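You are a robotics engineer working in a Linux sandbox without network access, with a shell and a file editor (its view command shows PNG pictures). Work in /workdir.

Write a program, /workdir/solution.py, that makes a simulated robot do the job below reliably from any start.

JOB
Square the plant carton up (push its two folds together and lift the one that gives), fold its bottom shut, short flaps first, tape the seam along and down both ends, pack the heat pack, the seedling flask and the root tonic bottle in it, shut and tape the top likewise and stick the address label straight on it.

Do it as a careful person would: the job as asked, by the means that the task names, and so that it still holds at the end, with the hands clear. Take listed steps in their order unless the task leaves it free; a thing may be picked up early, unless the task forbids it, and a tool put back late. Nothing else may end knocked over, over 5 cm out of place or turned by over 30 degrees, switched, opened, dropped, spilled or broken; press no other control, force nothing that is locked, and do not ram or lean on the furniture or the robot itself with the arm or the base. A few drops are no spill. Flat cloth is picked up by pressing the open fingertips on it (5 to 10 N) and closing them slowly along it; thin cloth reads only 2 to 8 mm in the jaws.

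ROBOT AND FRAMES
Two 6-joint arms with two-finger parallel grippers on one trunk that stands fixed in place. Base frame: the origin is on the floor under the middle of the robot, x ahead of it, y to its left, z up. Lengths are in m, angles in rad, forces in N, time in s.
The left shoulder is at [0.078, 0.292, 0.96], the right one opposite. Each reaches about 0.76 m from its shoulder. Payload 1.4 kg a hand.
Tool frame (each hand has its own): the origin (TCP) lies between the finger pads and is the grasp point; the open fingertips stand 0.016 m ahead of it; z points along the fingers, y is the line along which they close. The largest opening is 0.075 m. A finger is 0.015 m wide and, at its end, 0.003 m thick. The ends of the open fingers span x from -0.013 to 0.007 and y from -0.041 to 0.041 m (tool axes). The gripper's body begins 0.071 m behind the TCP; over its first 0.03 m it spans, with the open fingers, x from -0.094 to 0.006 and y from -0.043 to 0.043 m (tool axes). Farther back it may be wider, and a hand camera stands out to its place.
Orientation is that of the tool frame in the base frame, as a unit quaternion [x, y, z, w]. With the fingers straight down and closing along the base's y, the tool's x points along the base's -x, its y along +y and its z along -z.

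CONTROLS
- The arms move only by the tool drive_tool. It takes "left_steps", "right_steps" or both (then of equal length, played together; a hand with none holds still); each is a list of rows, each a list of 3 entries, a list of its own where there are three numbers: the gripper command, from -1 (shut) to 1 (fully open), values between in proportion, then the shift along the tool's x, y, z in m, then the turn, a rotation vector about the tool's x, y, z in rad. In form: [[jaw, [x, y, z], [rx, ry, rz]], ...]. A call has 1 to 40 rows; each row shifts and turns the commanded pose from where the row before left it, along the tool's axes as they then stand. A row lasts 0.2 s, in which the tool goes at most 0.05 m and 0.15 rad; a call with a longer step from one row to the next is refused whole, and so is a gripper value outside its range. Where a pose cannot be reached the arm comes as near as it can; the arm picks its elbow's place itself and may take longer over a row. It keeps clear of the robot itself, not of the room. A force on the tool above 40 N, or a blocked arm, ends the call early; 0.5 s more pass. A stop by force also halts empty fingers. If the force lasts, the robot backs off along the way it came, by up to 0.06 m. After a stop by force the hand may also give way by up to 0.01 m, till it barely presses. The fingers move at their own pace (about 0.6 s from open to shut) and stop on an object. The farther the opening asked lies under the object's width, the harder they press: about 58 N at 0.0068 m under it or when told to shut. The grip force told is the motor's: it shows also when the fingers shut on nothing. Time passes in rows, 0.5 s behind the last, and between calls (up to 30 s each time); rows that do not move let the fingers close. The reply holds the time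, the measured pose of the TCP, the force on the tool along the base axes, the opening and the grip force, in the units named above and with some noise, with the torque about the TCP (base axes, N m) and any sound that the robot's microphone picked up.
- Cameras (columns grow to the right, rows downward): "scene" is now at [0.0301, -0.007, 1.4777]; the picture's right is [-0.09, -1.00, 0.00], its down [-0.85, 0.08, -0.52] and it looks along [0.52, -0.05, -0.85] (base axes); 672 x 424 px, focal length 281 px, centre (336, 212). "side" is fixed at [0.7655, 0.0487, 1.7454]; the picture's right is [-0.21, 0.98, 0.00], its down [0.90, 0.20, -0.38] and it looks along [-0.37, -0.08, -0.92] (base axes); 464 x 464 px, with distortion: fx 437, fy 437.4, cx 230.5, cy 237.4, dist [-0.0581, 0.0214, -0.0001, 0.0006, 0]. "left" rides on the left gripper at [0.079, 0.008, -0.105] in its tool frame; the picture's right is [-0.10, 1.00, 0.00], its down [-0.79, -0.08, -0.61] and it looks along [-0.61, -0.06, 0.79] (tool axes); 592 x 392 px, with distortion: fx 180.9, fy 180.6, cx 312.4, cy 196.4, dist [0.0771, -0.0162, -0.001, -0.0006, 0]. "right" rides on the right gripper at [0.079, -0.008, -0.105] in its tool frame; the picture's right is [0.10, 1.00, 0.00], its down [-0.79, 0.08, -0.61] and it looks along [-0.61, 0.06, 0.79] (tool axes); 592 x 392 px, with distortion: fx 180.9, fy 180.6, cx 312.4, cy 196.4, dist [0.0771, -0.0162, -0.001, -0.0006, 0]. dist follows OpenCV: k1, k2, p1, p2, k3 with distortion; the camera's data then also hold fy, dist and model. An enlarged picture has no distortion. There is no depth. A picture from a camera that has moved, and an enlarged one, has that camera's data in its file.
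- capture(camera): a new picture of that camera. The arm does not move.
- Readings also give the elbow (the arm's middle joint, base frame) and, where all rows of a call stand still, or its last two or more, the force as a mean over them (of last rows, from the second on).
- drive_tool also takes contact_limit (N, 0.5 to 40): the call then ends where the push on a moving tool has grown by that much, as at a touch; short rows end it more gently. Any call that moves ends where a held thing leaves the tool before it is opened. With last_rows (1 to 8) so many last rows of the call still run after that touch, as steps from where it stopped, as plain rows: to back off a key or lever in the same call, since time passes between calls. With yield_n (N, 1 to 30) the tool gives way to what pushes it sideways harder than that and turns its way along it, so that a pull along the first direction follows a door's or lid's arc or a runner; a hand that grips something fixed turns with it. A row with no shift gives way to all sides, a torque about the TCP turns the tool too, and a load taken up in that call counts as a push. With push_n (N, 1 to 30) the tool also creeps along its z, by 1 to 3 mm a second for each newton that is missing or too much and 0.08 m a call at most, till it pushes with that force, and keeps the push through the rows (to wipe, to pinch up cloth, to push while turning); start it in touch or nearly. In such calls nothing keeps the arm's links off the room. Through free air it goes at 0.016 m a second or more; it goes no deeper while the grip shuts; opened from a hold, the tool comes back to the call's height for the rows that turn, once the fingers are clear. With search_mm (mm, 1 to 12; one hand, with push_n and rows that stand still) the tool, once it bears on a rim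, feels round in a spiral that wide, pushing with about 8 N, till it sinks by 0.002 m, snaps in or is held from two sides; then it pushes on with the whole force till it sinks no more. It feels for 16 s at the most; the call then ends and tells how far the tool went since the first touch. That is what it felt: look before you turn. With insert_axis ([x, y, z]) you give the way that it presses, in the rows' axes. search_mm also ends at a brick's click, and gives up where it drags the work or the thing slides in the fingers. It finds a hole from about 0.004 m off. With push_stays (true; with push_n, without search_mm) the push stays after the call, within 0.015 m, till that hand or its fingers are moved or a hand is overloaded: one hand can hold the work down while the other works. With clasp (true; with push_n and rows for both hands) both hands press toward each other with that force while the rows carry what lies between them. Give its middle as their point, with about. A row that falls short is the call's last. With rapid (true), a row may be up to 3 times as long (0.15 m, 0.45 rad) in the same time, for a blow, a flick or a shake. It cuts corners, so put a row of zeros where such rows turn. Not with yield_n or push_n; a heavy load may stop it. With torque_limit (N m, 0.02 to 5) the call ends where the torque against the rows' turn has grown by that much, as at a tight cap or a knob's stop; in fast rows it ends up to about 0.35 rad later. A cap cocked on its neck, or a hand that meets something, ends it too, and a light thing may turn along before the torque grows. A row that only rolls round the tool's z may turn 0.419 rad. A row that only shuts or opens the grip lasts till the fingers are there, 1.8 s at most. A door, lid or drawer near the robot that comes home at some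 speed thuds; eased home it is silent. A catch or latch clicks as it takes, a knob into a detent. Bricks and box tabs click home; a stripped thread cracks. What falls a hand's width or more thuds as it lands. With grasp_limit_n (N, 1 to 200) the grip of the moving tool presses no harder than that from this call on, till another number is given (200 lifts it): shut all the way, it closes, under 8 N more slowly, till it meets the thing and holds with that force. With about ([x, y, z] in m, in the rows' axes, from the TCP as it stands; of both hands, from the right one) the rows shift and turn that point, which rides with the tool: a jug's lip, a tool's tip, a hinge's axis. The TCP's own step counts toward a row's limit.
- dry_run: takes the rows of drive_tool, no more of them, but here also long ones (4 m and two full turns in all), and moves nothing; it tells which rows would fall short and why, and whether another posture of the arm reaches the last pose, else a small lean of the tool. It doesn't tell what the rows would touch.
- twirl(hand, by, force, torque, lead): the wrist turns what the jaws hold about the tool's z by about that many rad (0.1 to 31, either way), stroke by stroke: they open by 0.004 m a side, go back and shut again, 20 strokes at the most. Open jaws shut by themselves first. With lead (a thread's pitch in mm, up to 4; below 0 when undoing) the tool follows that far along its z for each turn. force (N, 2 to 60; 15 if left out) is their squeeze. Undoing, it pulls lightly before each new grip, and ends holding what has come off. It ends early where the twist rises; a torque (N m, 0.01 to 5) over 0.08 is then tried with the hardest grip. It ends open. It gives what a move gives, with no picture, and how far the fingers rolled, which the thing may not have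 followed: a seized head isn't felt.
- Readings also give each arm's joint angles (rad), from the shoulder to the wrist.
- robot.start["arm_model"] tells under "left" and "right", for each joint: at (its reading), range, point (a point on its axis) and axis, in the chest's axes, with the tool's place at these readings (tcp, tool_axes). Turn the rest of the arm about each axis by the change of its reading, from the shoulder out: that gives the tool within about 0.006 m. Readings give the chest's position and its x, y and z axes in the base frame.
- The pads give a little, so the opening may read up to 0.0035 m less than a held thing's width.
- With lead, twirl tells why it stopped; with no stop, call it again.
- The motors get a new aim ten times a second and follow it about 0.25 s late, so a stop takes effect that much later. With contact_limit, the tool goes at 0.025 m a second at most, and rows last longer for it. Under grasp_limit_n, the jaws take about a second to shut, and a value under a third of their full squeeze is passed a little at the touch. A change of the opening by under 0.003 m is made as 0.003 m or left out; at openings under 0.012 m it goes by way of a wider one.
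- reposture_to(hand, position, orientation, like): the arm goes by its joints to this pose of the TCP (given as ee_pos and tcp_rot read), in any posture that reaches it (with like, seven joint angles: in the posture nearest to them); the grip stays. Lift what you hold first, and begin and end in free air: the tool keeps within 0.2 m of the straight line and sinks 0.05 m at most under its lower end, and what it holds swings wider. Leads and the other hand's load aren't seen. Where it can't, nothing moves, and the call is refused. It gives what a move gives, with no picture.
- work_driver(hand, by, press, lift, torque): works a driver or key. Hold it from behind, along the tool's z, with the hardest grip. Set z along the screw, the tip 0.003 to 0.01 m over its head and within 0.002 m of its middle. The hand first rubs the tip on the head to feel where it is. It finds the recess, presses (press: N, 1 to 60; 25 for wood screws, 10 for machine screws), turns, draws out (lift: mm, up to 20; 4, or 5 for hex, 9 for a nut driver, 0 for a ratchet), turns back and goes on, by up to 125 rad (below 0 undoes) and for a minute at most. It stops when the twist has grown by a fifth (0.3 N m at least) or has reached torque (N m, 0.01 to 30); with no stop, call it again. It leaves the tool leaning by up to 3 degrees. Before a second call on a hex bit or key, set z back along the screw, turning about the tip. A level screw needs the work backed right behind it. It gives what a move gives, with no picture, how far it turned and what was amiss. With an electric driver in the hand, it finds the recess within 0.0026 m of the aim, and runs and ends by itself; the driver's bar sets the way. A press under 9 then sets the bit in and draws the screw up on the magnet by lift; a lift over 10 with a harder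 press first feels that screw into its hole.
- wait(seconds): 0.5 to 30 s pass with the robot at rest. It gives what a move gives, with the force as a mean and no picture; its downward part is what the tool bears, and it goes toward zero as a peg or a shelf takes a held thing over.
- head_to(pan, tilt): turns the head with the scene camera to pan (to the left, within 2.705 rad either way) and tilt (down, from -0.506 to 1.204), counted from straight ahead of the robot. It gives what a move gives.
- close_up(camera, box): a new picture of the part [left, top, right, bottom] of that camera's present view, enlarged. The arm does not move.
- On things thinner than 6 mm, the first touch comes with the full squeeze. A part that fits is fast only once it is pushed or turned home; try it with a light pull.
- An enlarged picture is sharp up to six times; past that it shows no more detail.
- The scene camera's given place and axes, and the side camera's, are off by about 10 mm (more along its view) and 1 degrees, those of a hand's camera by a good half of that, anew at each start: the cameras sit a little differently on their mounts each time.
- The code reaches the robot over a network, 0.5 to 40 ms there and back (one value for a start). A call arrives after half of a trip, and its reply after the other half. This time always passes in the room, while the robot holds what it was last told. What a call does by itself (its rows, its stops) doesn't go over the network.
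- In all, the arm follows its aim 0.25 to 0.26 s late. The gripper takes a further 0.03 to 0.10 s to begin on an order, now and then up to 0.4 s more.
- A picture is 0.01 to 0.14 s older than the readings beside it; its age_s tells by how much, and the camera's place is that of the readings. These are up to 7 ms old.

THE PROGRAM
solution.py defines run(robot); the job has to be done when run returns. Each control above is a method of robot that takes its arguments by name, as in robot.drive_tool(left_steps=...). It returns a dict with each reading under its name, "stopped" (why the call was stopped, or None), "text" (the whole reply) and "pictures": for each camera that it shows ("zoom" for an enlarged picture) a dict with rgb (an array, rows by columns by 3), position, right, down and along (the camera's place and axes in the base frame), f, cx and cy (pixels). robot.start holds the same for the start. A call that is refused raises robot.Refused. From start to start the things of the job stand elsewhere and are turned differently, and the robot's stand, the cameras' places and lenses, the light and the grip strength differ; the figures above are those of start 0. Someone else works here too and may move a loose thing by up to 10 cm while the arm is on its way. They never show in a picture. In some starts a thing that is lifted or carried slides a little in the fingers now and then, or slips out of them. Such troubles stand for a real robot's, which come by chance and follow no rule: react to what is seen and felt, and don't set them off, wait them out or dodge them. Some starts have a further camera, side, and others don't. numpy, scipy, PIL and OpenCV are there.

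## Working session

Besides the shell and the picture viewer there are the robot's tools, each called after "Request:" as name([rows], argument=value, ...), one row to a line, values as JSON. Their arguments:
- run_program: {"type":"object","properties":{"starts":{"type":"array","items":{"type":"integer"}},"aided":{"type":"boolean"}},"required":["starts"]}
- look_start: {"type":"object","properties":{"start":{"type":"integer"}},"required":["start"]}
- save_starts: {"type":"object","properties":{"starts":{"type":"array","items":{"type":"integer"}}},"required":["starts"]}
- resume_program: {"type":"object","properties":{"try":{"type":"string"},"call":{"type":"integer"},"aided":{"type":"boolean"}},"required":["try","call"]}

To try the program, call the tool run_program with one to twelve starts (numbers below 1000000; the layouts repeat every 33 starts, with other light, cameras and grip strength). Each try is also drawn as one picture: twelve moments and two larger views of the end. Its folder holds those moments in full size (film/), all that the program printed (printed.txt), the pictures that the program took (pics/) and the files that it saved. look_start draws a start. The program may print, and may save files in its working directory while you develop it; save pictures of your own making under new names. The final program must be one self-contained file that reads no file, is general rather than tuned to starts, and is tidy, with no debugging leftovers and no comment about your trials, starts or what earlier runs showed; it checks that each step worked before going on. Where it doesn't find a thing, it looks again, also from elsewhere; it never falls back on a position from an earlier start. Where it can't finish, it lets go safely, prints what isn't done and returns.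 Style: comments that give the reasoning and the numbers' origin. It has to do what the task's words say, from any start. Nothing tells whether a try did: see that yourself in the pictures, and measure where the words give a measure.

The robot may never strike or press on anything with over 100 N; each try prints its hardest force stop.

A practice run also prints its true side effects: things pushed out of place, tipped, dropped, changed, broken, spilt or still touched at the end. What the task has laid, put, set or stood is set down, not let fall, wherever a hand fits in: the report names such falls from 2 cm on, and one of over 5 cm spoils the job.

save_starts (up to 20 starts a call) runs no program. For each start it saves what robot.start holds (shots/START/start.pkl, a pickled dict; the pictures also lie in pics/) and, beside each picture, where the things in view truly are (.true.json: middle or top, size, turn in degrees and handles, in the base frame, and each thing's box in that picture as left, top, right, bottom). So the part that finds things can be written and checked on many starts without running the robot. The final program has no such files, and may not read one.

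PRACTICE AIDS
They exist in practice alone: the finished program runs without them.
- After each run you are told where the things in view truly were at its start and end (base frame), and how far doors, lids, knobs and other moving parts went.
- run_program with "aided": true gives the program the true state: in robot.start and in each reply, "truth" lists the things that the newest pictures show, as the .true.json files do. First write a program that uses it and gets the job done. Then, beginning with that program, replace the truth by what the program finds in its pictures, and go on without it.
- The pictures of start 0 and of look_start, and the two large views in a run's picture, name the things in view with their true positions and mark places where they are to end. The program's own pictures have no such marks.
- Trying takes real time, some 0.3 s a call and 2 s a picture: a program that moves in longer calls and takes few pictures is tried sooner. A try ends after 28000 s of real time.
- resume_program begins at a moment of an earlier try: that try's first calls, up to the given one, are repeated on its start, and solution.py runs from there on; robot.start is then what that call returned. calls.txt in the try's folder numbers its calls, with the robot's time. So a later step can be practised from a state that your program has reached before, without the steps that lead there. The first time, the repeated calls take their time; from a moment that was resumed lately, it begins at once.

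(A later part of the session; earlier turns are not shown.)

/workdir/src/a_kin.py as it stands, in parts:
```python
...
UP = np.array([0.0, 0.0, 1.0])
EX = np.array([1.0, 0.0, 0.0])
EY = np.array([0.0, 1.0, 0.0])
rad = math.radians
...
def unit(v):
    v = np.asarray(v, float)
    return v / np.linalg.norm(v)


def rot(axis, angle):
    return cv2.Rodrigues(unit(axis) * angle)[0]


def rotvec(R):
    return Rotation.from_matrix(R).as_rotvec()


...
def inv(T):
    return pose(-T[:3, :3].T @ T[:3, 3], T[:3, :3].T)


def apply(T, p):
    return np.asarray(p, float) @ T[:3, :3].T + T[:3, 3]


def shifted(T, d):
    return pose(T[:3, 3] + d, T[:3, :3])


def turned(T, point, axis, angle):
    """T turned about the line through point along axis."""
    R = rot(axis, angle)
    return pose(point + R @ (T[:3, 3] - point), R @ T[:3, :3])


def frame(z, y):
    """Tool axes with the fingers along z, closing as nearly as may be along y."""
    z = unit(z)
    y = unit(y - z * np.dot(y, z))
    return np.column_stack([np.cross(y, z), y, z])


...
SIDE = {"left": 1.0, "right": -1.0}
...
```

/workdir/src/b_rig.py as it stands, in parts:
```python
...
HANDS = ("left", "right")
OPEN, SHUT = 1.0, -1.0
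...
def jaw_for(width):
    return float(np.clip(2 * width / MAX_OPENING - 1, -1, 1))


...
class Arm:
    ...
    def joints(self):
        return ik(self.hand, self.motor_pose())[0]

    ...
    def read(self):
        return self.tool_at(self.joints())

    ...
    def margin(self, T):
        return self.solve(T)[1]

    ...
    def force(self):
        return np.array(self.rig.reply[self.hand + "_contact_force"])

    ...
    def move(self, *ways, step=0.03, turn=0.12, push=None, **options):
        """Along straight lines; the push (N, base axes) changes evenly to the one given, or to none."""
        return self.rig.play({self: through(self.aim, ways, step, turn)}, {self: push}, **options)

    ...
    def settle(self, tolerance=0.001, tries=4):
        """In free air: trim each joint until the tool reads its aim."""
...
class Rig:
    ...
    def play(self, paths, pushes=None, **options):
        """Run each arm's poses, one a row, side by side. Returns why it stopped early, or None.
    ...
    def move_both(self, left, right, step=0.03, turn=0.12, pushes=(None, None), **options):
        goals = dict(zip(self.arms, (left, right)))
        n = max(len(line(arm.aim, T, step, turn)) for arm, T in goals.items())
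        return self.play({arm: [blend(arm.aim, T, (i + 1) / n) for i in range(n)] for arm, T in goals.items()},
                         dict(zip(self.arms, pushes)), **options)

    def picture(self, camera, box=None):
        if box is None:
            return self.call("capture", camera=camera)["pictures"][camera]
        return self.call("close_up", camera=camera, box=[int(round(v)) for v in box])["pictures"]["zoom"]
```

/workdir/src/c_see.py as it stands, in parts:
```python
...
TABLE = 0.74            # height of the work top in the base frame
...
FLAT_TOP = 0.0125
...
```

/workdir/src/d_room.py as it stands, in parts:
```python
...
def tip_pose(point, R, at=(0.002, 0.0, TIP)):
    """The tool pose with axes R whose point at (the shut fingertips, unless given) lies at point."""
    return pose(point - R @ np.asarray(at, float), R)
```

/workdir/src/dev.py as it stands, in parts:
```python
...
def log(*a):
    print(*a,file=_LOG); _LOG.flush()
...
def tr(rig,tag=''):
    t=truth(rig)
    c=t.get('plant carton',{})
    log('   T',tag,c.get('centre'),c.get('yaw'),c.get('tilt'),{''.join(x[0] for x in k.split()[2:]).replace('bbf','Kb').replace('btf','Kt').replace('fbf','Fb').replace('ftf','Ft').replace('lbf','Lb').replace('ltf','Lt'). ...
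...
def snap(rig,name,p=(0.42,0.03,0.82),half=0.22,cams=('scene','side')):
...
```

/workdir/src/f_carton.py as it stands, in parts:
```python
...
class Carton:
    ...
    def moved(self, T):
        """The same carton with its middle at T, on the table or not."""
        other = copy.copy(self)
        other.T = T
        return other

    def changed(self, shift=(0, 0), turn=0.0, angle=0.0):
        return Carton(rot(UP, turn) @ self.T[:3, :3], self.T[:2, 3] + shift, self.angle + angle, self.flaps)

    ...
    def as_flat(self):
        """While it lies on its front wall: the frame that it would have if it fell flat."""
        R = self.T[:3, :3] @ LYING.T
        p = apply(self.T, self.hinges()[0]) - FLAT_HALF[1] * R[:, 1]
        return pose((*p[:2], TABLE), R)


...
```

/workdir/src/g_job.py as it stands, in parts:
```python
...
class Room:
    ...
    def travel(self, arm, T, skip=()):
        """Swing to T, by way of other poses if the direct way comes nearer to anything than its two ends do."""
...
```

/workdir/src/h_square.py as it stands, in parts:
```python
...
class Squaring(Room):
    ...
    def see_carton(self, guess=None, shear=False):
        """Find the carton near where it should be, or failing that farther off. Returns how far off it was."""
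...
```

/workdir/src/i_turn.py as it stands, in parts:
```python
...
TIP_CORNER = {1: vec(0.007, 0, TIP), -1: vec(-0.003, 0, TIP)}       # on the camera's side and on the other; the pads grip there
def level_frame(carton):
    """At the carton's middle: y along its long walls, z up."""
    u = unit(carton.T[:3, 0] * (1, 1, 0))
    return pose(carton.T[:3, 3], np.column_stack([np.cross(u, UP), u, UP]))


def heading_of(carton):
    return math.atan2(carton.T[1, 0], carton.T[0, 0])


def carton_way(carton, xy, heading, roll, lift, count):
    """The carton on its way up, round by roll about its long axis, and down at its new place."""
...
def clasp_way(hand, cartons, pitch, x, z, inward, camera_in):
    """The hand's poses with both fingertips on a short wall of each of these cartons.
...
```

```bash
cd /workdir; R=$(./last); cat $R/log.txt | cut -c1-130
```

```text
op 0.05 th -42 low corner 1 true lean 40.5 xtilt -6.7 z -2.2 moved 2.8 [7.3 0.9 4.6]
op 0.05 th -36 low corner 1 true lean 34.6 xtilt -6.5 z -2.2 moved 2.6 [6.4 2.2 4.3]
op 0.05 th -33 low corner 1 true lean 31.8 xtilt -6.3 z -2.2 moved 1.8 [6.6 1.2 4.9]
op 0.05 th -30 low corner 1 true lean 29.0 xtilt -5.9 z -2.1 moved 2.8 [7.3 1.8 4. ]
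op 0.05 th -27 low corner 1 true lean 26.1 xtilt -5.9 z -2.0 moved 2.4 [7.1 1.3 6.1]
op 0.05 th -24 low corner 1 true lean 23.4 xtilt -5.8 z -1.9 moved 3.2 [6.5 1.2 5.3]
op 0.05 th -18 low corner 1 true lean 17.9 xtilt -5.3 z -1.9 moved 4.0 [ 7.3 -1.   3. ]
op 0.05 th -10 low corner 1 true lean 10.1 xtilt -5.9 z -1.8 moved 2.7 [ 7.3 -1.2  4.4]
op 0.05 th 0 low corner -1 true lean 0.2 xtilt -4.9 z -1.8 moved 7.3 [ 6.8 -0.4  2.9]
op 0.05 th 10 low corner -1 true lean -9.3 xtilt -5.7 z -1.2 moved 2.7 [ 9.8 -0.9  4.2]
op 0.05 th 18 low corner -1 true lean -16.8 xtilt -5.8 z -0.6 moved 4.0 [ 8.3 -1.5  6.1]
op 0.05 th 24 low corner -1 true lean -23.9 xtilt -5.9 z -0.2 moved 3.4 [ 7.6 -2.6  6.4]
op 0.05 th 30 low corner -1 true lean -28.6 xtilt -6.5 z 0.9 moved 4.8 [9.  0.2 7.2]
op 0.05 th 37 low corner -1 true lean -36.3 xtilt -6.0 z 0.9 moved 5.0 [ 8.2 -1.2  6.5]
op 0.05 th 45 low corner -1 true lean -41.5 xtilt -4.4 z 12.1 moved 6.9 [ 9.  -2.9 20.2]
op 0.0 th -42 low corner 1 true lean 40.1 xtilt -7.0 z -2.5 moved 4.6 [7.2 1.1 4. ]
op 0.0 th -36 low corner 1 true lean 34.2 xtilt -6.2 z -2.0 moved 3.1 [7.8 1.2 2.9]
op 0.0 th -33 low corner 1 true lean 31.5 xtilt -5.8 z -2.1 moved 5.4 [6.7 1.7 2.3]
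op 0.0 th -30 low corner 1 true lean 29.4 xtilt -5.7 z -2.0 moved 3.6 [6.4 0.5 3.3]
op 0.0 th -27 low corner 1 true lean 26.3 xtilt -6.0 z -2.3 moved 5.1 [6.9 1.2 2.5]
op 0.0 th -24 low corner 1 true lean 23.5 xtilt -4.8 z -2.1 moved 8.3 [ 7.  -0.9  3. ]
op 0.0 th -18 low corner 1 true lean 17.7 xtilt -5.2 z -2.0 moved 8.4 [ 8.3 -1.6  2.2]
op 0.0 th -10 low corner 1 true lean 10.0 xtilt -5.6 z -2.0 moved 5.4 [ 8.3 -2.4  1.1]
op 0.0 th 0 low corner -1 true lean 0.2 xtilt -5.1 z -1.8 moved 4.9 [6.3 0.  2.6]
op 0.0 th 10 low corner -1 true lean -9.2 xtilt -6.2 z -1.6 moved 3.8 [ 8.8 -1.4  3.3]
op 0.0 th 18 low corner -1 true lean -16.8 xtilt -6.2 z -1.2 moved 5.0 [10.1 -0.8  3.3]
op 0.0 th 24 low corner -1 true lean -23.2 xtilt -5.7 z -0.7 moved 4.4 [ 8.1 -1.1  4.4]
op 0.0 th 30 low corner -1 true lean -29.2 xtilt -5.9 z -0.4 moved 4.2 [ 7.6 -0.5  7.6]
op 0.0 th 37 low corner -1 true lean -35.7 xtilt -6.6 z 0.0 moved 4.3 [8.4 0.  5.9]
op 0.0 th 45 low corner -1 true lean -41.5 xtilt -6.3 z 11.3 moved 9.3 [ 7.2 -5.3 19.6]
```

```bash
cd /workdir; cat > exp/e31.py <<'E'
def main(w):
    rig,eyes=w.rig,w.eyes
    L,R=arms=rig.arms
    C=w.carton.as_flat()
    T=tip_pose(apply(C,(-0.07,0.16,0.009)),rot(UP,-0.55)@rot(EY,-0.4)@frame(-UP,EY));L.jaw=SHUT
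    w.travel(L,shifted(T,0.05*UP));L.move(T);L.move(T,push=-20*UP)
    p=apply(C,(-0.08,-0.11,FLAT_TOP))
    for op,xt in ((0.05,0),(0.05,8),(0.0,0),(0.0,8)):
      R.jaw=jaw_for(op)
      first=True
      for th in (-45,-37,-30,-24,-18,-10,0,10,18,24,30,37):
        Rm=rot(UP,rad(80))@frame(-UP,EY)@rot(EX,rad(xt))@rot(EY,rad(th))
        at=(TIP_CORNER[1] if Rm[2,0]<0 else TIP_CORNER[-1])+(0,-np.sign(Rm[2,1])*op/2*(xt!=0),0)
        T=tip_pose(p,Rm,at)
        if R.margin(T)<0.05: log(th,'no');continue
        R.push_at=at
        if first: w.travel(R,shifted(T,0.04*UP));first=False
        R.move(shifted(T,0.012*UP));R.settle(0.002)
        R.move(T,step=0.006);R.move(T,push=-10*UP)
        a=apply(R.read(),at)
        R.move(shifted(T,0.03*unit(Rm[:,1]*(1,1,0))),push=-10*UP,step=0.009)
        b=apply(R.read(),at);M=R.read()
        log('op',op,xt,'th',th,'corner',1 if Rm[2,0]<0 else -1,'lean %.1f xtilt %.1f'%(math.degrees(math.asin(-M[2,0])),math.degrees(math.asin(M[2,1]))),'z %.1f'%((a[2]-TABLE)*1000),'moved %.1f'%((b-a)@Rm[:,1]*1000),R.force()[:2])
        R.move(shifted(R.aim,0.015*UP))
    rig.picture('scene');tr(rig)
E
./mk exp/e31.py 30 laid
```

```text
resume try runs/030_start17 call 60
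```

Request:
resume_program(try="runs/030_start17", call=60, aided=true)

```text
start 17: the program ran to its end; ended at 343 s after 242 calls; force stops 0; side effects: mo carton left bottom is still touched; picture: runs/050_start17/film.png
truly, at the start (base frame, m): plant carton middle [0.467, 0.049, 0.742], turned -86.0 degrees; heat pack middle [0.593, 0.217, 0.751], turned 60.0 degrees; plant carton inside top [0.418, 0.046, 0.818], turned -86.0 degrees; seedling flask middle [0.442, 0.234, 0.779], turned 173.0 degrees; root tonic bottle middle [0.711, 0.214, 0.781], turned 143.0 degrees; address label middle [0.585, -0.263, 0.815], turned -128.0 degrees; plant carton back bottom flap middle [0.383, -0.106, 0.751], turned to 0.0 degrees (shut 90.0, open 0.0); plant carton front bottom flap middle [0.374, 0.044, 0.742], turned to 0.0 degrees (shut 90.0, open 0.0); plant carton left bottom flap middle [0.375, 0.079, 0.748], turned to 0.0 degrees (shut 90.0, open 0.0); plant carton back wall middle [0.477, -0.1, 0.751], turned to 178.0 degrees (shut 90.0, open 0.0); plant carton left wall middle [0.465, 0.085, 0.748], turned to 2.0 degrees (shut 90.0, open 0.0); plant carton back top flap middle [0.57, -0.094, 0.751], turned to 0.0 degrees (shut 90.0, open 0.0); plant carton front top flap middle [0.561, 0.055, 0.742], turned to 0.0 degrees (shut 90.0, open 0.0); plant carton left top flap middle [0.555, 0.09, 0.748], turned to 0.0 degrees (shut 90.0, open 0.0); green tape gun middle [0.517, 0.37, 0.769], turned 1.0 degrees
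truly, at the end (base frame, m): plant carton middle [0.495, 0.053, 0.742], turned -89.0 degrees; heat pack middle [0.593, 0.218, 0.751], turned 61.0 degrees; plant carton inside top [0.446, 0.052, 0.818], turned -89.0 degrees; seedling flask middle [0.442, 0.234, 0.779], turned 173.0 degrees; root tonic bottle middle [0.711, 0.214, 0.781], turned 143.0 degrees; address label middle [0.585, -0.264, 0.815], turned -128.0 degrees; plant carton back bottom flap middle [0.405, -0.099, 0.751], turned to 0.5 degrees (shut 90.0, open 0.0); plant carton left bottom flap middle [0.405, 0.086, 0.748], turned to 0.3 degrees (shut 90.0, open 0.0); plant carton front bottom flap middle [0.402, 0.051, 0.742], turned to 0.0 degrees (shut 90.0, open 0.0); plant carton left wall middle [0.494, 0.088, 0.748], turned to 2.0 degrees (shut 90.0, open 0.0); plant carton back wall middle [0.499, -0.096, 0.751], turned to 178.0 degrees (shut 90.0, open 0.0); plant carton left top flap middle [0.584, 0.091, 0.748], turned to 0.0 degrees (shut 90.0, open 0.0); plant carton front top flap middle [0.589, 0.056, 0.742], turned to -0.0 degrees (shut 90.0, open 0.0); plant carton back top flap middle [0.593, -0.094, 0.751], turned to 0.0 degrees (shut 90.0, open 0.0); green tape gun middle [0.517, 0.37, 0.769], turned 1.0 degrees; label feeder middle [0.605, -0.28, 0.777], turned -128.0 degrees
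truly, parts that move: plant carton back bottom flap turns from 90 (shut) to 0 (open) degrees: 0 at the start, 0 to 0.5 on the way, 0.5 at the end; plant carton front bottom flap turns from 90 (shut) to 0 (open) degrees: 0 at the start, 0 to 0 on the way, 0 at the end; plant carton left bottom flap turns from 90 (shut) to 0 (open) degrees: 0 at the start, 0 to 0.4 on the way, 0.3 at the end; plant carton back wall turns from 90 (shut) to 0 (open) degrees: 178 at the start, 178 to 178 on the way, 178 at the end; plant carton left wall turns from 90 (shut) to 0 (open) degrees: 2 at the start, 2 to 2 on the way, 2 at the end; plant carton back top flap turns from 90 (shut) to 0 (open) degrees: 0 at the start, 0 to 0 on the way, 0 at the end; plant carton front top flap turns from 90 (shut) to 0 (open) degrees: 0 at the start, 0 to 0 on the way, -0 at the end; plant carton left top flap turns from 90 (shut) to 0 (open) degrees: 0 at the start, 0 to 0 on the way, 0 at the end
```

```bash
cd /workdir; R=$(./last); cat $R/log.txt | cut -c1-100
```

```text
op 0.05 0 th -45 corner 1 lean 44.7 xtilt -3.6 z 9.6 moved 7.1 [ 6.1 -0.6]
op 0.05 0 th -37 corner 1 lean 36.6 xtilt -4.3 z 9.5 moved 7.0 [7.8 0.6]
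op 0.05 0 th -30 corner 1 lean 29.9 xtilt -4.4 z 10.0 moved 6.1 [ 9.1 -0.3]
op 0.05 0 th -24 corner 1 lean 23.9 xtilt -4.5 z 9.8 moved 2.7 [8.8 1.6]
op 0.05 0 th -18 corner 1 lean 18.2 xtilt -4.8 z 9.9 moved 3.7 [7.5 0.6]
op 0.05 0 th -10 corner 1 lean 10.5 xtilt -4.6 z 9.9 moved 2.3 [ 7.1 -0.2]
op 0.05 0 th 0 corner -1 lean 0.6 xtilt -4.5 z 10.3 moved 3.4 [11.   1.5]
op 0.05 0 th 10 corner -1 lean -8.6 xtilt -3.7 z 10.8 moved 7.7 [8.5 0. ]
op 0.05 0 th 18 corner -1 lean -16.3 xtilt -3.8 z 11.2 moved 6.6 [8.5 0.9]
op 0.05 0 th 24 corner -1 lean -22.5 xtilt -4.4 z 11.3 moved 3.5 [10.2  2.2]
op 0.05 0 th 30 corner -1 lean -28.1 xtilt -4.9 z 11.9 moved 5.8 [10.7  3. ]
37 no
op 0.05 8 th -45 corner 1 lean 43.0 xtilt -12.0 z 9.3 moved 10.9 [ 5.5 -0.2]
op 0.05 8 th -37 corner 1 lean 35.5 xtilt -12.7 z 9.6 moved 8.2 [7.3 0. ]
op 0.05 8 th -30 corner 1 lean 29.0 xtilt -12.2 z 9.9 moved 6.9 [ 5.4 -0.5]
op 0.05 8 th -24 corner 1 lean 23.2 xtilt -12.7 z 10.0 moved 6.5 [6.7 1.1]
op 0.05 8 th -18 corner 1 lean 17.4 xtilt -12.6 z 9.9 moved 6.5 [7. 0.]
op 0.05 8 th -10 corner 1 lean 9.9 xtilt -13.0 z 10.2 moved 2.9 [9.7 0.9]
op 0.05 8 th 0 corner -1 lean 0.7 xtilt -13.2 z 10.6 moved 3.1 [7.1 0.7]
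op 0.05 8 th 10 corner -1 lean -8.5 xtilt -12.6 z 10.9 moved 4.3 [7.4 1.2]
op 0.05 8 th 18 corner -1 lean -16.1 xtilt -12.5 z 11.4 moved 3.6 [10.2  3. ]
op 0.05 8 th 24 corner -1 lean -21.7 xtilt -12.6 z 11.9 moved 4.2 [6.7 0. ]
op 0.05 8 th 30 corner -1 lean -27.8 xtilt -12.7 z 12.3 moved 4.1 [9.9 0.6]
37 no
op 0.0 0 th -45 corner 1 lean 44.0 xtilt -4.5 z 9.6 moved 11.3 [ 8.2 -0.1]
op 0.0 0 th -37 corner 1 lean 36.3 xtilt -4.0 z 9.5 moved 7.7 [6.8 0.2]
op 0.0 0 th -30 corner 1 lean 29.2 xtilt -4.5 z 9.8 moved 7.5 [ 6.1 -0.5]
op 0.0 0 th -24 corner 1 lean 24.1 xtilt -4.5 z 9.6 moved 5.4 [ 5.4 -0.3]
op 0.0 0 th -18 corner 1 lean 18.1 xtilt -4.6 z 10.0 moved 6.9 [8.8 0.1]
op 0.0 0 th -10 corner 1 lean 10.1 xtilt -4.6 z 10.2 moved 5.2 [8.4 0.7]
op 0.0 0 th 0 corner -1 lean 0.4 xtilt -4.7 z 10.3 moved 3.2 [7.6 0.6]
op 0.0 0 th 10 corner -1 lean -9.0 xtilt -4.0 z 10.7 moved 4.7 [ 7.1 -0.2]
op 0.0 0 th 18 corner -1 lean -16.4 xtilt -4.7 z 11.2 moved 4.7 [7.6 1.6]
op 0.0 0 th 24 corner -1 lean -22.4 xtilt -4.8 z 11.5 moved 4.5 [11.5  3.1]
op 0.0 0 th 30 corner -1 lean -27.7 xtilt -4.8 z 12.0 moved 5.9 [9.2 2.9]
37 no
op 0.0 8 th -45 corner 1 lean 44.8 xtilt -7.2 z 9.5 moved 30.3 [ 3.7 -0.1]
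op 0.0 8 th -37 corner 1 lean 35.3 xtilt -11.2 z 10.0 moved 13.0 [6.8 0.3]
op 0.0 8 th -30 corner 1 lean 28.7 xtilt -11.0 z 9.7 moved 12.2 [6.7 1.7]
op 0.0 8 th -24 corner 1 lean 23.2 xtilt -11.0 z 10.0 moved 12.3 [5.8 0.3]
op 0.0 8 th -18 corner 1 lean 17.7 xtilt -11.4 z 10.1 moved 10.0 [6.9 0.9]
op 0.0 8 th -10 corner 1 lean 10.1 xtilt -12.0 z 9.7 moved 7.7 [9.4 2.4]
op 0.0 8 th 0 corner -1 lean 0.3 xtilt -11.7 z 10.4 moved 7.4 [7.4 1. ]
op 0.0 8 th 10 corner -1 lean -8.5 xtilt -12.0 z 10.7 moved 5.7 [9.2 1.5]
op 0.0 8 th 18 corner -1 lean -16.0 xtilt -11.8 z 11.3 moved 8.6 [7.7 1.2]
op 0.0 8 th 24 corner -1 lean -21.8 xtilt -12.0 z 11.4 moved 6.7 [8.5 1.3]
op 0.0 8 th 30 corner -1 lean -27.6 xtilt -12.3 z 12.0 moved 5.8 [7.6 1.2]
37 no
   T  [0.495, 0.053, 0.742] -89.0 0 {'Kb': 0.5, 'Kt': 0.0, 'bw': 178.0, 'Fb': 0.0, 'Ft': -0.0, 'Lb':
```

```bash
cd /workdir; cat > exp/e30.py <<'E'
def main(w):
    rig,eyes=w.rig,w.eyes
    L,R=arms=rig.arms
    hold=(rad(20),-0.025,0.04,np.radians((60,70)),-1)
    for k in range(3):
        way=carton_way(w.carton,(0.45,0),rad(90),rad(90),0.025,25)
        paths={a:clasp_way(a.hand,way,*hold) for a in arms}
        def go(steps, force, away=0.0,up=0):
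            return rig.play({arm: [shifted(paths[arm][i], away * SIDE[arm.hand] * way[i].T[:3, 0]+up*UP) for i in steps] for arm in arms},
                                 {arm: [-force * SIDE[arm.hand] * way[i].T[:3, 0] for i in steps] for arm in arms})
        go([0, 0], 0, 0.012)
        for arm in arms: arm.settle(0.002)
        go([0,0],0);go([0,0],7)
        for i in range(1,26,2):
            go([i,i+1],7);rig.picture('scene');gap=(apply(L.read(),L.push_at)-apply(R.read(),R.push_at))[1]
            tr(rig,'%d gap %.3f'%(i+1,gap))
            if gap<0.2: break
        else:
            snap(rig,'held',p=(0.45,0,0.88));break
        go([i+1]*2,0,0.03)
        w.see_carton(w.carton.changed((-0.03,0)),shear=True)
E
./mk exp/e30.py 47 near
```

```text
resume try runs/047_start17 call 153
```

Request:
resume_program(try="runs/047_start17", call=153, aided=true)

```text
start 17: the program ran to its end; ended at 340 s after 51 calls; force stops 0; side effects: none; picture: runs/051_start17/film.png
truly, at the start (base frame, m): plant carton middle [0.467, 0.049, 0.742], turned -86.0 degrees; heat pack middle [0.593, 0.217, 0.751], turned 60.0 degrees; plant carton inside top [0.418, 0.046, 0.818], turned -86.0 degrees; seedling flask middle [0.442, 0.234, 0.779], turned 173.0 degrees; root tonic bottle middle [0.711, 0.214, 0.781], turned 143.0 degrees; address label middle [0.585, -0.263, 0.815], turned -128.0 degrees; plant carton back bottom flap middle [0.383, -0.106, 0.751], turned to 0.0 degrees (shut 90.0, open 0.0); plant carton front bottom flap middle [0.374, 0.044, 0.742], turned to 0.0 degrees (shut 90.0, open 0.0); plant carton left bottom flap middle [0.375, 0.079, 0.748], turned to 0.0 degrees (shut 90.0, open 0.0); plant carton back wall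 middle [0.477, -0.1, 0.751], turned to 178.0 degrees (shut 90.0, open 0.0); plant carton left wall middle [0.465, 0.085, 0.748], turned to 2.0 degrees (shut 90.0, open 0.0); plant carton back top flap middle [0.57, -0.094, 0.751], turned to 0.0 degrees (shut 90.0, open 0.0); plant carton front top flap middle [0.561, 0.055, 0.742], turned to 0.0 degrees (shut 90.0, open 0.0); plant carton left top flap middle [0.555, 0.09, 0.748], turned to 0.0 degrees (shut 90.0, open 0.0); green tape gun middle [0.517, 0.37, 0.769], turned 1.0 degrees
truly, at the end (base frame, m): plant carton middle [0.408, 0.005, 0.742], turned -100.0 degrees; heat pack middle [0.593, 0.226, 0.751], turned 62.0 degrees; plant carton inside top [0.36, 0.014, 0.818], turned -100.0 degrees; seedling flask middle [0.442, 0.234, 0.779], turned 173.0 degrees; root tonic bottle middle [0.711, 0.214, 0.781], turned 143.0 degrees; address label middle [0.585, -0.263, 0.815], turned -128.0 degrees; plant carton right wall middle [0.388, -0.108, 0.819], turned to 88.2 degrees (shut 90.0, open 0.0); plant carton right top flap middle [0.476, -0.124, 0.818], turned to -0.0 degrees (shut 90.0, open 0.0); plant carton left wall middle [0.428, 0.112, 0.819], turned to 88.2 degrees (shut 90.0, open 0.0); plant carton back wall middle [0.407, 0.0, 0.895], turned to 91.8 degrees (shut 90.0, open 0.0); plant carton back top flap middle [0.5, -0.017, 0.895], turned to 0.4 degrees (shut 90.0, open 0.0); plant carton left bottom flap middle [0.34, 0.128, 0.819], turned to 0.3 degrees (shut 90.0, open 0.0); plant carton left top flap middle [0.517, 0.096, 0.819], turned to 0.0 degrees (shut 90.0, open 0.0); plant carton right bottom flap middle [0.299, -0.091, 0.818], turned to 1.2 degrees (shut 90.0, open 0.0); plant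 carton back bottom flap middle [0.315, 0.017, 0.896], turned to -0.2 degrees (shut 90.0, open 0.0); plant carton front top flap middle [0.501, -0.012, 0.742], turned to 0.9 degrees (shut 90.0, open 0.0)
truly, parts that move: plant carton back bottom flap turns from 90 (shut) to 0 (open) degrees: 0 at the start, -1.2 to 0 on the way, -0.2 at the end; plant carton front bottom flap turns from 90 (shut) to 0 (open) degrees: 0 at the start, 0 to 1.1 on the way, 1 at the end; plant carton left bottom flap turns from 90 (shut) to 0 (open) degrees: 0 at the start, 0 to 0.3 on the way, 0.3 at the end; plant carton back wall turns from 90 (shut) to 0 (open) degrees: 178 at the start, 68.2 to 178 on the way, 91.8 at the end; plant carton left wall turns from 90 (shut) to 0 (open) degrees: 2 at the start, 2 to 111.8 on the way, 88.2 at the end; plant carton back top flap turns from 90 (shut) to 0 (open) degrees: 0 at the start, 0 to 0.4 on the way, 0.4 at the end; plant carton front top flap turns from 90 (shut) to 0 (open) degrees: 0 at the start, 0 to 1.2 on the way, 0.9 at the end; plant carton left top flap turns from 90 (shut) to 0 (open) degrees: 0 at the start, 0 to 0 on the way, 0 at the end
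```

```bash
cd /workdir; R=$(./last); sed "s/{'Kb.*'lw'//" $R/log.txt | cut -c1-70
```

```text
   T 2 gap 0.228 [0.494, 0.005, 0.767] -88.0 5 : 89.2, 'Rb': 1.2, 'Rt'
   T 4 gap 0.228 [0.477, 0.004, 0.785] -88.0 13 : 88.4, 'Rb': 1.2, 'Rt
   T 6 gap 0.187 [0.465, 0.043, 0.742] -87.0 0 : 80.4, 'Rb': 1.2, 'Rt'
[167] carton False [0.4739 0.0332 0.8174] 79.96794788431532 fill 0.949
[168] carton True [0.4739 0.0339 0.8173] 79.60984926235857 fill 0.945 
   T 2 gap 0.227 [0.453, 0.028, 0.768] -87.0 6 : 89.7, 'Rb': 1.2, 'Rt'
   T 4 gap 0.227 [0.44, 0.024, 0.786] -88.0 14 : 90.1, 'Rb': 1.2, 'Rt'
   T 6 gap 0.196 [0.419, 0.022, 0.742] -87.0 0 : 89.9, 'Rb': 1.2, 'Rt'
[182] carton False [0.4262 0.024  0.8185] 89.99470929910473 fill 0.945
   T 2 gap 0.224 [0.437, 0.014, 0.805] -92.0 11 : 102.8, 'Rb': 1.2, 'R
   T 4 gap 0.223 [0.428, 0.011, 0.816] -94.0 11 : 103.7, 'Rb': 1.2, 'R
   T 6 gap 0.213 [0.41, 0.015, 0.812] -95.0 26 : 111.8, 'Rb': 1.2, 'Rt
   T 8 gap 0.191 [0.408, 0.005, 0.742] -100.0 0 : 88.2, 'Rb': 1.2, 'Rt
[203] carton False [0.4161 0.0093 0.818 ] 83.54893410388296 fill 0.947
[204] carton True [0.4146 0.0034 0.8185] 88.56231481127767 fill 0.947 
```

```bash
cd /workdir; cat > exp/e30.py <<'E'
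def main(w):
    rig,eyes=w.rig,w.eyes
    L,R=arms=rig.arms
    for k,(inw,dx,roll) in enumerate((((60,70),0.0,0),((60,60),0.0,40),((60,60),-0.04,0))):
        hold=(rad(20),-0.025,0.04,np.radians(inw),-1)
        way=carton_way(w.carton,w.carton.T[:2,3]+(dx,0),heading_of(w.carton),rad(roll),0.06,21)
        paths={a:clasp_way(a.hand,way,*hold) for a in arms}
        def go(steps, force, away=0.0,up=0):
            return rig.play({arm: [shifted(paths[arm][i], away * SIDE[arm.hand] * way[i].T[:3, 0]+up*UP) for i in steps] for arm in arms},
                                 {arm: [-force * SIDE[arm.hand] * way[i].T[:3, 0] for i in steps] for arm in arms})
        go([0, 0], 0, 0.012)
        for arm in arms: arm.settle(0.002)
        go([0,0],0);go([0,0],7);log('---',inw,dx,roll)
        for i in range(1,21,2):
            go([i,i+1],7);rig.picture('scene');gap=(apply(L.read(),L.push_at)-apply(R.read(),R.push_at))[1]
            tr(rig,'%d gap %.4f F %.1f %.1f'%(i+1,gap,L.force()[1],R.force()[1]))
            if gap<0.2: go([i+1]*2,0,0.03);break
        else:
            go(range(20,-1,-1),7);go([0,0],0);go([0,0],0,0.02)
        w.see_carton(shear=True)
E
./mk exp/e30.py 47 near
```

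```text
resume try runs/047_start17 call 153
```

Request:
resume_program(try="runs/047_start17", call=153, aided=true)

```text
start 17: the program ran to its end; ended at 353 s after 65 calls; force stops 0; side effects: none; picture: runs/052_start17/film.png
truly, at the start (base frame, m): plant carton middle [0.467, 0.049, 0.742], turned -86.0 degrees; heat pack middle [0.593, 0.217, 0.751], turned 60.0 degrees; plant carton inside top [0.418, 0.046, 0.818], turned -86.0 degrees; seedling flask middle [0.442, 0.234, 0.779], turned 173.0 degrees; root tonic bottle middle [0.711, 0.214, 0.781], turned 143.0 degrees; address label middle [0.585, -0.263, 0.815], turned -128.0 degrees; plant carton back bottom flap middle [0.383, -0.106, 0.751], turned to 0.0 degrees (shut 90.0, open 0.0); plant carton front bottom flap middle [0.374, 0.044, 0.742], turned to 0.0 degrees (shut 90.0, open 0.0); plant carton left bottom flap middle [0.375, 0.079, 0.748], turned to 0.0 degrees (shut 90.0, open 0.0); plant carton back wall middle [0.477, -0.1, 0.751], turned to 178.0 degrees (shut 90.0, open 0.0); plant carton left wall middle [0.465, 0.085, 0.748], turned to 2.0 degrees (shut 90.0, open 0.0); plant carton back top flap middle [0.57, -0.094, 0.751], turned to 0.0 degrees (shut 90.0, open 0.0); plant carton front top flap middle [0.561, 0.055, 0.742], turned to 0.0 degrees (shut 90.0, open 0.0); plant carton left top flap middle [0.555, 0.09, 0.748], turned to 0.0 degrees (shut 90.0, open 0.0); green tape gun middle [0.517, 0.37, 0.769], turned 1.0 degrees
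truly, at the end (base frame, m): plant carton middle [0.46, 0.065, 0.742], turned -69.0 degrees; heat pack middle [0.593, 0.226, 0.751], turned 62.0 degrees; plant carton inside top [0.413, 0.047, 0.818], turned -69.0 degrees; seedling flask middle [0.442, 0.234, 0.779], turned 173.0 degrees; root tonic bottle middle [0.711, 0.214, 0.781], turned 143.0 degrees; address label middle [0.585, -0.263, 0.815], turned -128.0 degrees; plant carton right bottom flap middle [0.433, -0.117, 0.799], turned to 1.1 degrees (shut 90.0, open 0.0); plant carton left bottom flap middle [0.354, 0.09, 0.801], turned to 0.3 degrees (shut 90.0, open 0.0); plant carton right wall middle [0.517, -0.086, 0.799], turned to 48.4 degrees (shut 90.0, open 0.0); plant carton left wall middle [0.438, 0.123, 0.801], turned to 48.4 degrees (shut 90.0, open 0.0); plant carton back bottom flap middle [0.407, -0.061, 0.858], turned to 0.3 degrees (shut 90.0, open 0.0); plant carton back wall middle [0.495, -0.028, 0.858], turned to 131.6 degrees (shut 90.0, open 0.0); plant carton left top flap middle [0.522, 0.155, 0.801], turned to 0.0 degrees (shut 90.0, open 0.0); plant carton right top flap middle [0.601, -0.054, 0.798], turned to 0.0 degrees (shut 90.0, open 0.0); plant carton back top flap middle [0.583, 0.005, 0.858], turned to 0.1 degrees (shut 90.0, open 0.0); plant carton front bottom flap middle [0.372, 0.032, 0.742], turned to 1.0 degrees (shut 90.0, open 0.0)
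truly, parts that move: plant carton back bottom flap turns from 90 (shut) to 0 (open) degrees: 0 at the start, -1.2 to 0.3 on the way, 0.3 at the end; plant carton front bottom flap turns from 90 (shut) to 0 (open) degrees: 0 at the start, 0 to 1 on the way, 1 at the end; plant carton left bottom flap turns from 90 (shut) to 0 (open) degrees: 0 at the start, 0 to 0.3 on the way, 0.3 at the end; plant carton back wall turns from 90 (shut) to 0 (open) degrees: 178 at the start, 89.9 to 178 on the way, 131.6 at the end; plant carton left wall turns from 90 (shut) to 0 (open) degrees: 2 at the start, 2 to 90.1 on the way, 48.4 at the end; plant carton back top flap turns from 90 (shut) to 0 (open) degrees: 0 at the start, 0 to 0.1 on the way, 0.1 at the end; plant carton front top flap turns from 90 (shut) to 0 (open) degrees: 0 at the start, 0 to 1.1 on the way, 1.1 at the end; plant carton left top flap turns from 90 (shut) to 0 (open) degrees: 0 at the start, 0 to 0 on the way, 0 at the end
```

```bash
cd /workdir; R=$(./last); sed "s/{'Kb.*'lw'//" $R/log.txt | cut -c1-78
```

```text
--- (60, 70) 0.0 0
   T 2 gap 0.2275 F 6.2 -5.0 [0.501, 0.005, 0.788] -88.0 2 : 89.8, 'Rb': 1.2, 
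   T 4 gap 0.2275 F 4.9 -5.6 [0.502, 0.006, 0.79] -88.0 2 : 89.5, 'Rb': 1.2, '
   T 6 gap 0.2274 F 5.4 -5.2 [0.502, 0.006, 0.792] -88.0 2 : 89.5, 'Rb': 1.2, 
   T 8 gap 0.2273 F 4.7 -5.9 [0.501, 0.006, 0.792] -88.0 2 : 89.5, 'Rb': 1.2, 
   T 10 gap 0.2272 F 5.2 -6.9 [0.501, 0.006, 0.792] -87.0 2 : 89.4, 'Rb': 1.2,
   T 12 gap 0.2272 F 4.4 -5.9 [0.501, 0.006, 0.791] -87.0 2 : 89.0, 'Rb': 1.2,
   T 14 gap 0.2269 F 5.6 -5.9 [0.5, 0.006, 0.791] -88.0 3 : 89.1, 'Rb': 1.2, '
   T 16 gap 0.2273 F 4.7 -5.8 [0.5, 0.006, 0.791] -88.0 3 : 89.3, 'Rb': 1.2, '
   T 18 gap 0.2272 F 6.0 -5.5 [0.5, 0.006, 0.791] -88.0 3 : 89.5, 'Rb': 1.2, '
   T 20 gap 0.2270 F 5.1 -5.1 [0.499, 0.006, 0.791] -88.0 3 : 89.5, 'Rb': 1.2,
[182] carton False [0.5183 0.0098 0.8185] 89.2785120551912 fill 0.958 off 0.00
--- (60, 60) 0.0 40
   T 2 gap 0.2275 F 5.3 -4.0 [0.499, 0.007, 0.8] -87.0 4 : 89.6, 'Rb': 1.2, 'R
   T 4 gap 0.2272 F 6.7 -6.0 [0.495, 0.008, 0.821] -87.0 8 : 89.7, 'Rb': 1.2, 
   T 6 gap 0.2276 F 4.8 -5.5 [0.489, 0.007, 0.84] -88.0 12 : 89.8, 'Rb': 1.2, 
   T 8 gap 0.2222 F 5.8 -5.6 [0.479, 0.006, 0.841] -84.0 20 : 77.0, 'Rb': 1.2,
   T 10 gap 0.1818 F 0.4 -0.3 [0.469, 0.003, 0.742] -67.0 0 : 77.8, 'Rb': 1.1,
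[201] carton False [ 0.4841 -0.0085  0.817 ] 78.53555339648827 fill 0.956 off 
[202] carton True [ 0.4837 -0.0083  0.8172] 79.2517506404018 fill 0.953 off 0.
--- (60, 60) -0.04 0
   T 2 gap 0.1647 F -0.6 0.0 [0.46, 0.065, 0.742] -69.0 0 : 48.3, 'Rb': 1.1, '
[217] carton False [0.4871 0.0228 0.7981] 46.66477604233622 fill 0.967 off 0.0
[218] carton True [0.4866 0.0231 0.7971] 45.590480176465924 fill 0.969 off 0.0
```

```bash
cd /workdir; cat > exp/e30.py <<'E'
def main(w):
    rig,eyes=w.rig,w.eyes
    L,R=arms=rig.arms
    hold=(rad(20),-0.025,0.04,np.radians((60,60)),-1)
    c=w.carton;ax=level_frame(c)[:3,1]
    way=[c,c]+[c.moved(shifted(turned(c.T,c.T[:3,3],ax,rad(a)),0.09*UP)) for a in range(0,41)]
    paths={a:clasp_way(a.hand,way,*hold) for a in arms}
    def go(steps, force, away=0.0,up=0):
        return rig.play({arm: [shifted(paths[arm][i], away * SIDE[arm.hand] * way[i].T[:3, 0]+up*UP) for i in steps] for arm in arms},
                             {arm: [-force * SIDE[arm.hand] * way[i].T[:3, 0] for i in steps] for arm in arms})
    go([0,0],7);go([0],7,up=0.03);go([0],7,up=0.06);go([2],7);go(range(3,10),7)
    for i in range(10,43):
        go([i],7);gap=(apply(L.read(),L.push_at)-apply(R.read(),R.push_at))[1]
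        snap(rig,'r%d'%(i-2),cams=HANDS);rig.picture('scene')
        tr(rig,'%d gap %.4f F %.1f %.1f'%(i-2,gap,L.force()[1],R.force()[1]))
        log('      ',*[np.degrees(rotvec((inv(a.aim)@a.read())[:3,:3])).round(1) for a in arms],np.degrees(L.joints()).round(0))
        if gap<0.21: break
E
./mk exp/e30.py 47 near
```

```text
resume try runs/047_start17 call 153
```

Request:
resume_program(try="runs/047_start17", call=153, aided=true)

```text
start 17: the program ran to its end; ended at 317 s after 37 calls; force stops 0; side effects: none; picture: runs/053_start17/film.png
truly, at the start (base frame, m): plant carton middle [0.467, 0.049, 0.742], turned -86.0 degrees; heat pack middle [0.593, 0.217, 0.751], turned 60.0 degrees; plant carton inside top [0.418, 0.046, 0.818], turned -86.0 degrees; seedling flask middle [0.442, 0.234, 0.779], turned 173.0 degrees; root tonic bottle middle [0.711, 0.214, 0.781], turned 143.0 degrees; address label middle [0.585, -0.263, 0.815], turned -128.0 degrees; plant carton back bottom flap middle [0.383, -0.106, 0.751], turned to 0.0 degrees (shut 90.0, open 0.0); plant carton front bottom flap middle [0.374, 0.044, 0.742], turned to 0.0 degrees (shut 90.0, open 0.0); plant carton left bottom flap middle [0.375, 0.079, 0.748], turned to 0.0 degrees (shut 90.0, open 0.0); plant carton back wall middle [0.477, -0.1, 0.751], turned to 178.0 degrees (shut 90.0, open 0.0); plant carton left wall middle [0.465, 0.085, 0.748], turned to 2.0 degrees (shut 90.0, open 0.0); plant carton back top flap middle [0.57, -0.094, 0.751], turned to 0.0 degrees (shut 90.0, open 0.0); plant carton front top flap middle [0.561, 0.055, 0.742], turned to 0.0 degrees (shut 90.0, open 0.0); plant carton left top flap middle [0.555, 0.09, 0.748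], turned to 0.0 degrees (shut 90.0, open 0.0); green tape gun middle [0.517, 0.37, 0.769], turned 1.0 degrees
truly, at the end (base frame, m): plant carton middle [0.471, 0.046, 0.742], turned -78.0 degrees; heat pack middle [0.594, 0.23, 0.751], turned 61.0 degrees; seedling flask middle [0.442, 0.234, 0.779], turned 173.0 degrees; root tonic bottle middle [0.711, 0.214, 0.781], turned 143.0 degrees; address label middle [0.585, -0.263, 0.815], turned -128.0 degrees; plant carton back wall middle [0.477, 0.021, 0.893], turned to 100.2 degrees (shut 90.0, open 0.0); plant carton back top flap middle [0.569, 0.041, 0.893], turned to 0.1 degrees (shut 90.0, open 0.0); plant carton right wall middle [0.498, -0.076, 0.817], turned to 79.8 degrees (shut 90.0, open 0.0); plant carton left wall middle [0.45, 0.143, 0.818], turned to 79.8 degrees (shut 90.0, open 0.0); plant carton back bottom flap middle [0.385, 0.0, 0.894], turned to -0.8 degrees (shut 90.0, open 0.0); plant carton right bottom flap middle [0.41, -0.094, 0.817], turned to 1.2 degrees (shut 90.0, open 0.0); plant carton left top flap middle [0.538, 0.161, 0.818], turned to 1.1 degrees (shut 90.0, open 0.0); plant carton left bottom flap middle [0.362, 0.123, 0.818], turned to 0.3 degrees (shut 90.0, open 0.0); plant carton right top flap middle [0.586, -0.056, 0.817], turned to 0.0 degrees (shut 90.0, open 0.0); plant carton front bottom flap middle [0.38, 0.026, 0.742], turned to 1.1 degrees (shut 90.0, open 0.0); label feeder middle [0.605, -0.279, 0.777], turned -128.0 degrees
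truly, parts that move: plant carton back bottom flap turns from 90 (shut) to 0 (open) degrees: 0 at the start, -1.2 to 0 on the way, -0.8 at the end; plant carton front bottom flap turns from 90 (shut) to 0 (open) degrees: 0 at the start, 0 to 1.1 on the way, 1.1 at the end; plant carton left bottom flap turns from 90 (shut) to 0 (open) degrees: 0 at the start, 0 to 0.3 on the way, 0.3 at the end; plant carton back wall turns from 90 (shut) to 0 (open) degrees: 178 at the start, 89.9 to 178 on the way, 100.2 at the end; plant carton left wall turns from 90 (shut) to 0 (open) degrees: 2 at the start, 2 to 90.1 on the way, 79.8 at the end; plant carton back top flap turns from 90 (shut) to 0 (open) degrees: 0 at the start, 0 to 0.1 on the way, 0.1 at the end; plant carton front top flap turns from 90 (shut) to 0 (open) degrees: 0 at the start, 0 to 0.9 on the way, 0.9 at the end; plant carton left top flap turns from 90 (shut) to 0 (open) degrees: 0 at the start, 0 to 1.1 on the way, 1.1 at the end
```

```bash
cd /workdir; R=$(./last); sed "s/{'Kb.*'lw'//" $R/log.txt | cut -c1-82; ./mont 1 900 $(ls $R/s_*.png | tail -3)
```

```text
   T 8 gap 0.2270 F 4.4 -5.1 [0.489, 0.005, 0.823] -87.0 10 : 88.2, 'Rb': 1.2, 'Rt
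       [ 1.4  0.9 -1.2] [-0.5  0.9  0.9] [ -9.  13. 138. -35. -50.  80.]
   T 9 gap 0.2273 F 5.7 -4.4 [0.487, 0.005, 0.823] -88.0 11 : 88.5, 'Rb': 1.2, 'Rt
       [ 1.1  0.8 -1.2] [-0.4  0.9  0.6] [ -9.  13. 137. -34. -50.  80.]
   T 10 gap 0.2272 F 5.0 -5.6 [0.485, 0.005, 0.824] -87.0 13 : 88.5, 'Rb': 1.2, 'R
       [ 1.1  0.9 -1.4] [-0.3  0.9  0.8] [ -9.  13. 136. -32. -50.  79.]
   T 11 gap 0.2271 F 6.2 -5.9 [0.484, 0.005, 0.824] -87.0 14 : 88.4, 'Rb': 1.2, 'R
       [ 1.   0.8 -1.6] [-0.6  0.9  0.7] [ -9.  12. 136. -31. -51.  79.]
   T 12 gap 0.2277 F 5.9 -4.0 [0.483, 0.005, 0.825] -87.0 15 : 88.1, 'Rb': 1.2, 'R
       [ 1.1  1.  -1.5] [-0.2  0.7  0.4] [ -8.  12. 135. -28. -51.  79.]
   T 13 gap 0.2240 F 4.6 -5.8 [0.474, 0.004, 0.81] -86.0 20 : 79.9, 'Rb': 1.2, 'Rt
       [ 1.3  0.4 -1.8] [-0.7  0.1  0.9] [ -8.  12. 134. -27. -51.  78.]
   T 14 gap 0.2184 F 5.1 -3.7 [0.474, 0.004, 0.804] -83.0 22 : 73.4, 'Rb': 1.2, 'R
       [ 1.8 -1.1 -1.7] [-0.1 -0.5 -0.2] [ -8.  12. 133. -24. -53.  79.]
   T 15 gap 0.1866 F -0.4 0.0 [0.471, 0.046, 0.742] -78.0 0 : 79.8, 'Rb': 1.2, 'Rt
       [ 1.4 -4.3  0.7] [-1.4 -4.8 -0.4] [-10.  12. 131. -24. -55.  79.]
```

View /tmp/a.png

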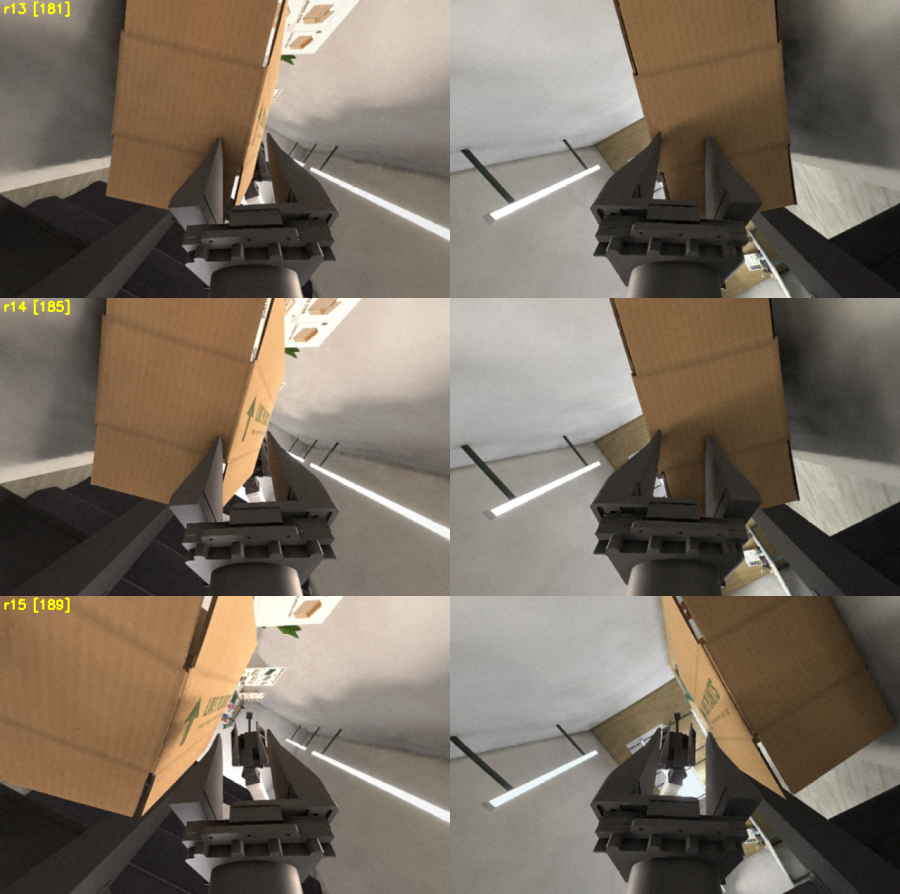

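```bash
cd /workdir; cat > exp/e30.py <<'E'
def main(w):
    rig,eyes=w.rig,w.eyes
    L,R=arms=rig.arms
    for pitch,F,rolls,inw in ((40,7,(0,0,0),62),(45,7,(0,-8,-16,-24),62),(20,14,(0,8,12,16,20,24,28,32),66)):
        hold=(rad(pitch),-0.015,0.03,np.radians((inw,inw)),-1)
        c=w.carton;ax=level_frame(c)[:3,1]
        way=[c,c]+[c.moved(shifted(turned(c.T,c.T[:3,3],ax,rad(a)),0.09*UP)) for a in rolls]
        paths={a:clasp_way(a.hand,way,*hold) for a in arms}
        def go(i, force, away=0.0,up=0):
            rig.move_both(*[shifted(paths[arm][i], away * SIDE[arm.hand] * way[i].T[:3, 0]+up*UP) for arm in arms],step=0.02,turn=0.05,
                                 pushes=[-force * SIDE[arm.hand] * way[i].T[:3, 0] for arm in arms])
        go(0,0,0.012)
        for arm in arms: arm.settle(0.002)
        go(0,0);go(0,F);log('---',pitch,F)
        for i in range(2,len(way)):
            go(i,F);gap=(apply(L.read(),L.push_at)-apply(R.read(),R.push_at))[1]
            rig.picture('scene')
            tr(rig,'%d gap %.4f F %.1f %.1f'%(rolls[i-2],gap,L.force()[1],R.force()[1]))
            if gap<0.21: go(i,0,0.03);break
        else:
            go(2,F);go(0,F);go(0,0);go(0,0,0.02)
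        w.see_carton(shear=True)
E
./mk exp/e30.py 47 near
```

```text
resume try runs/047_start17 call 153
```

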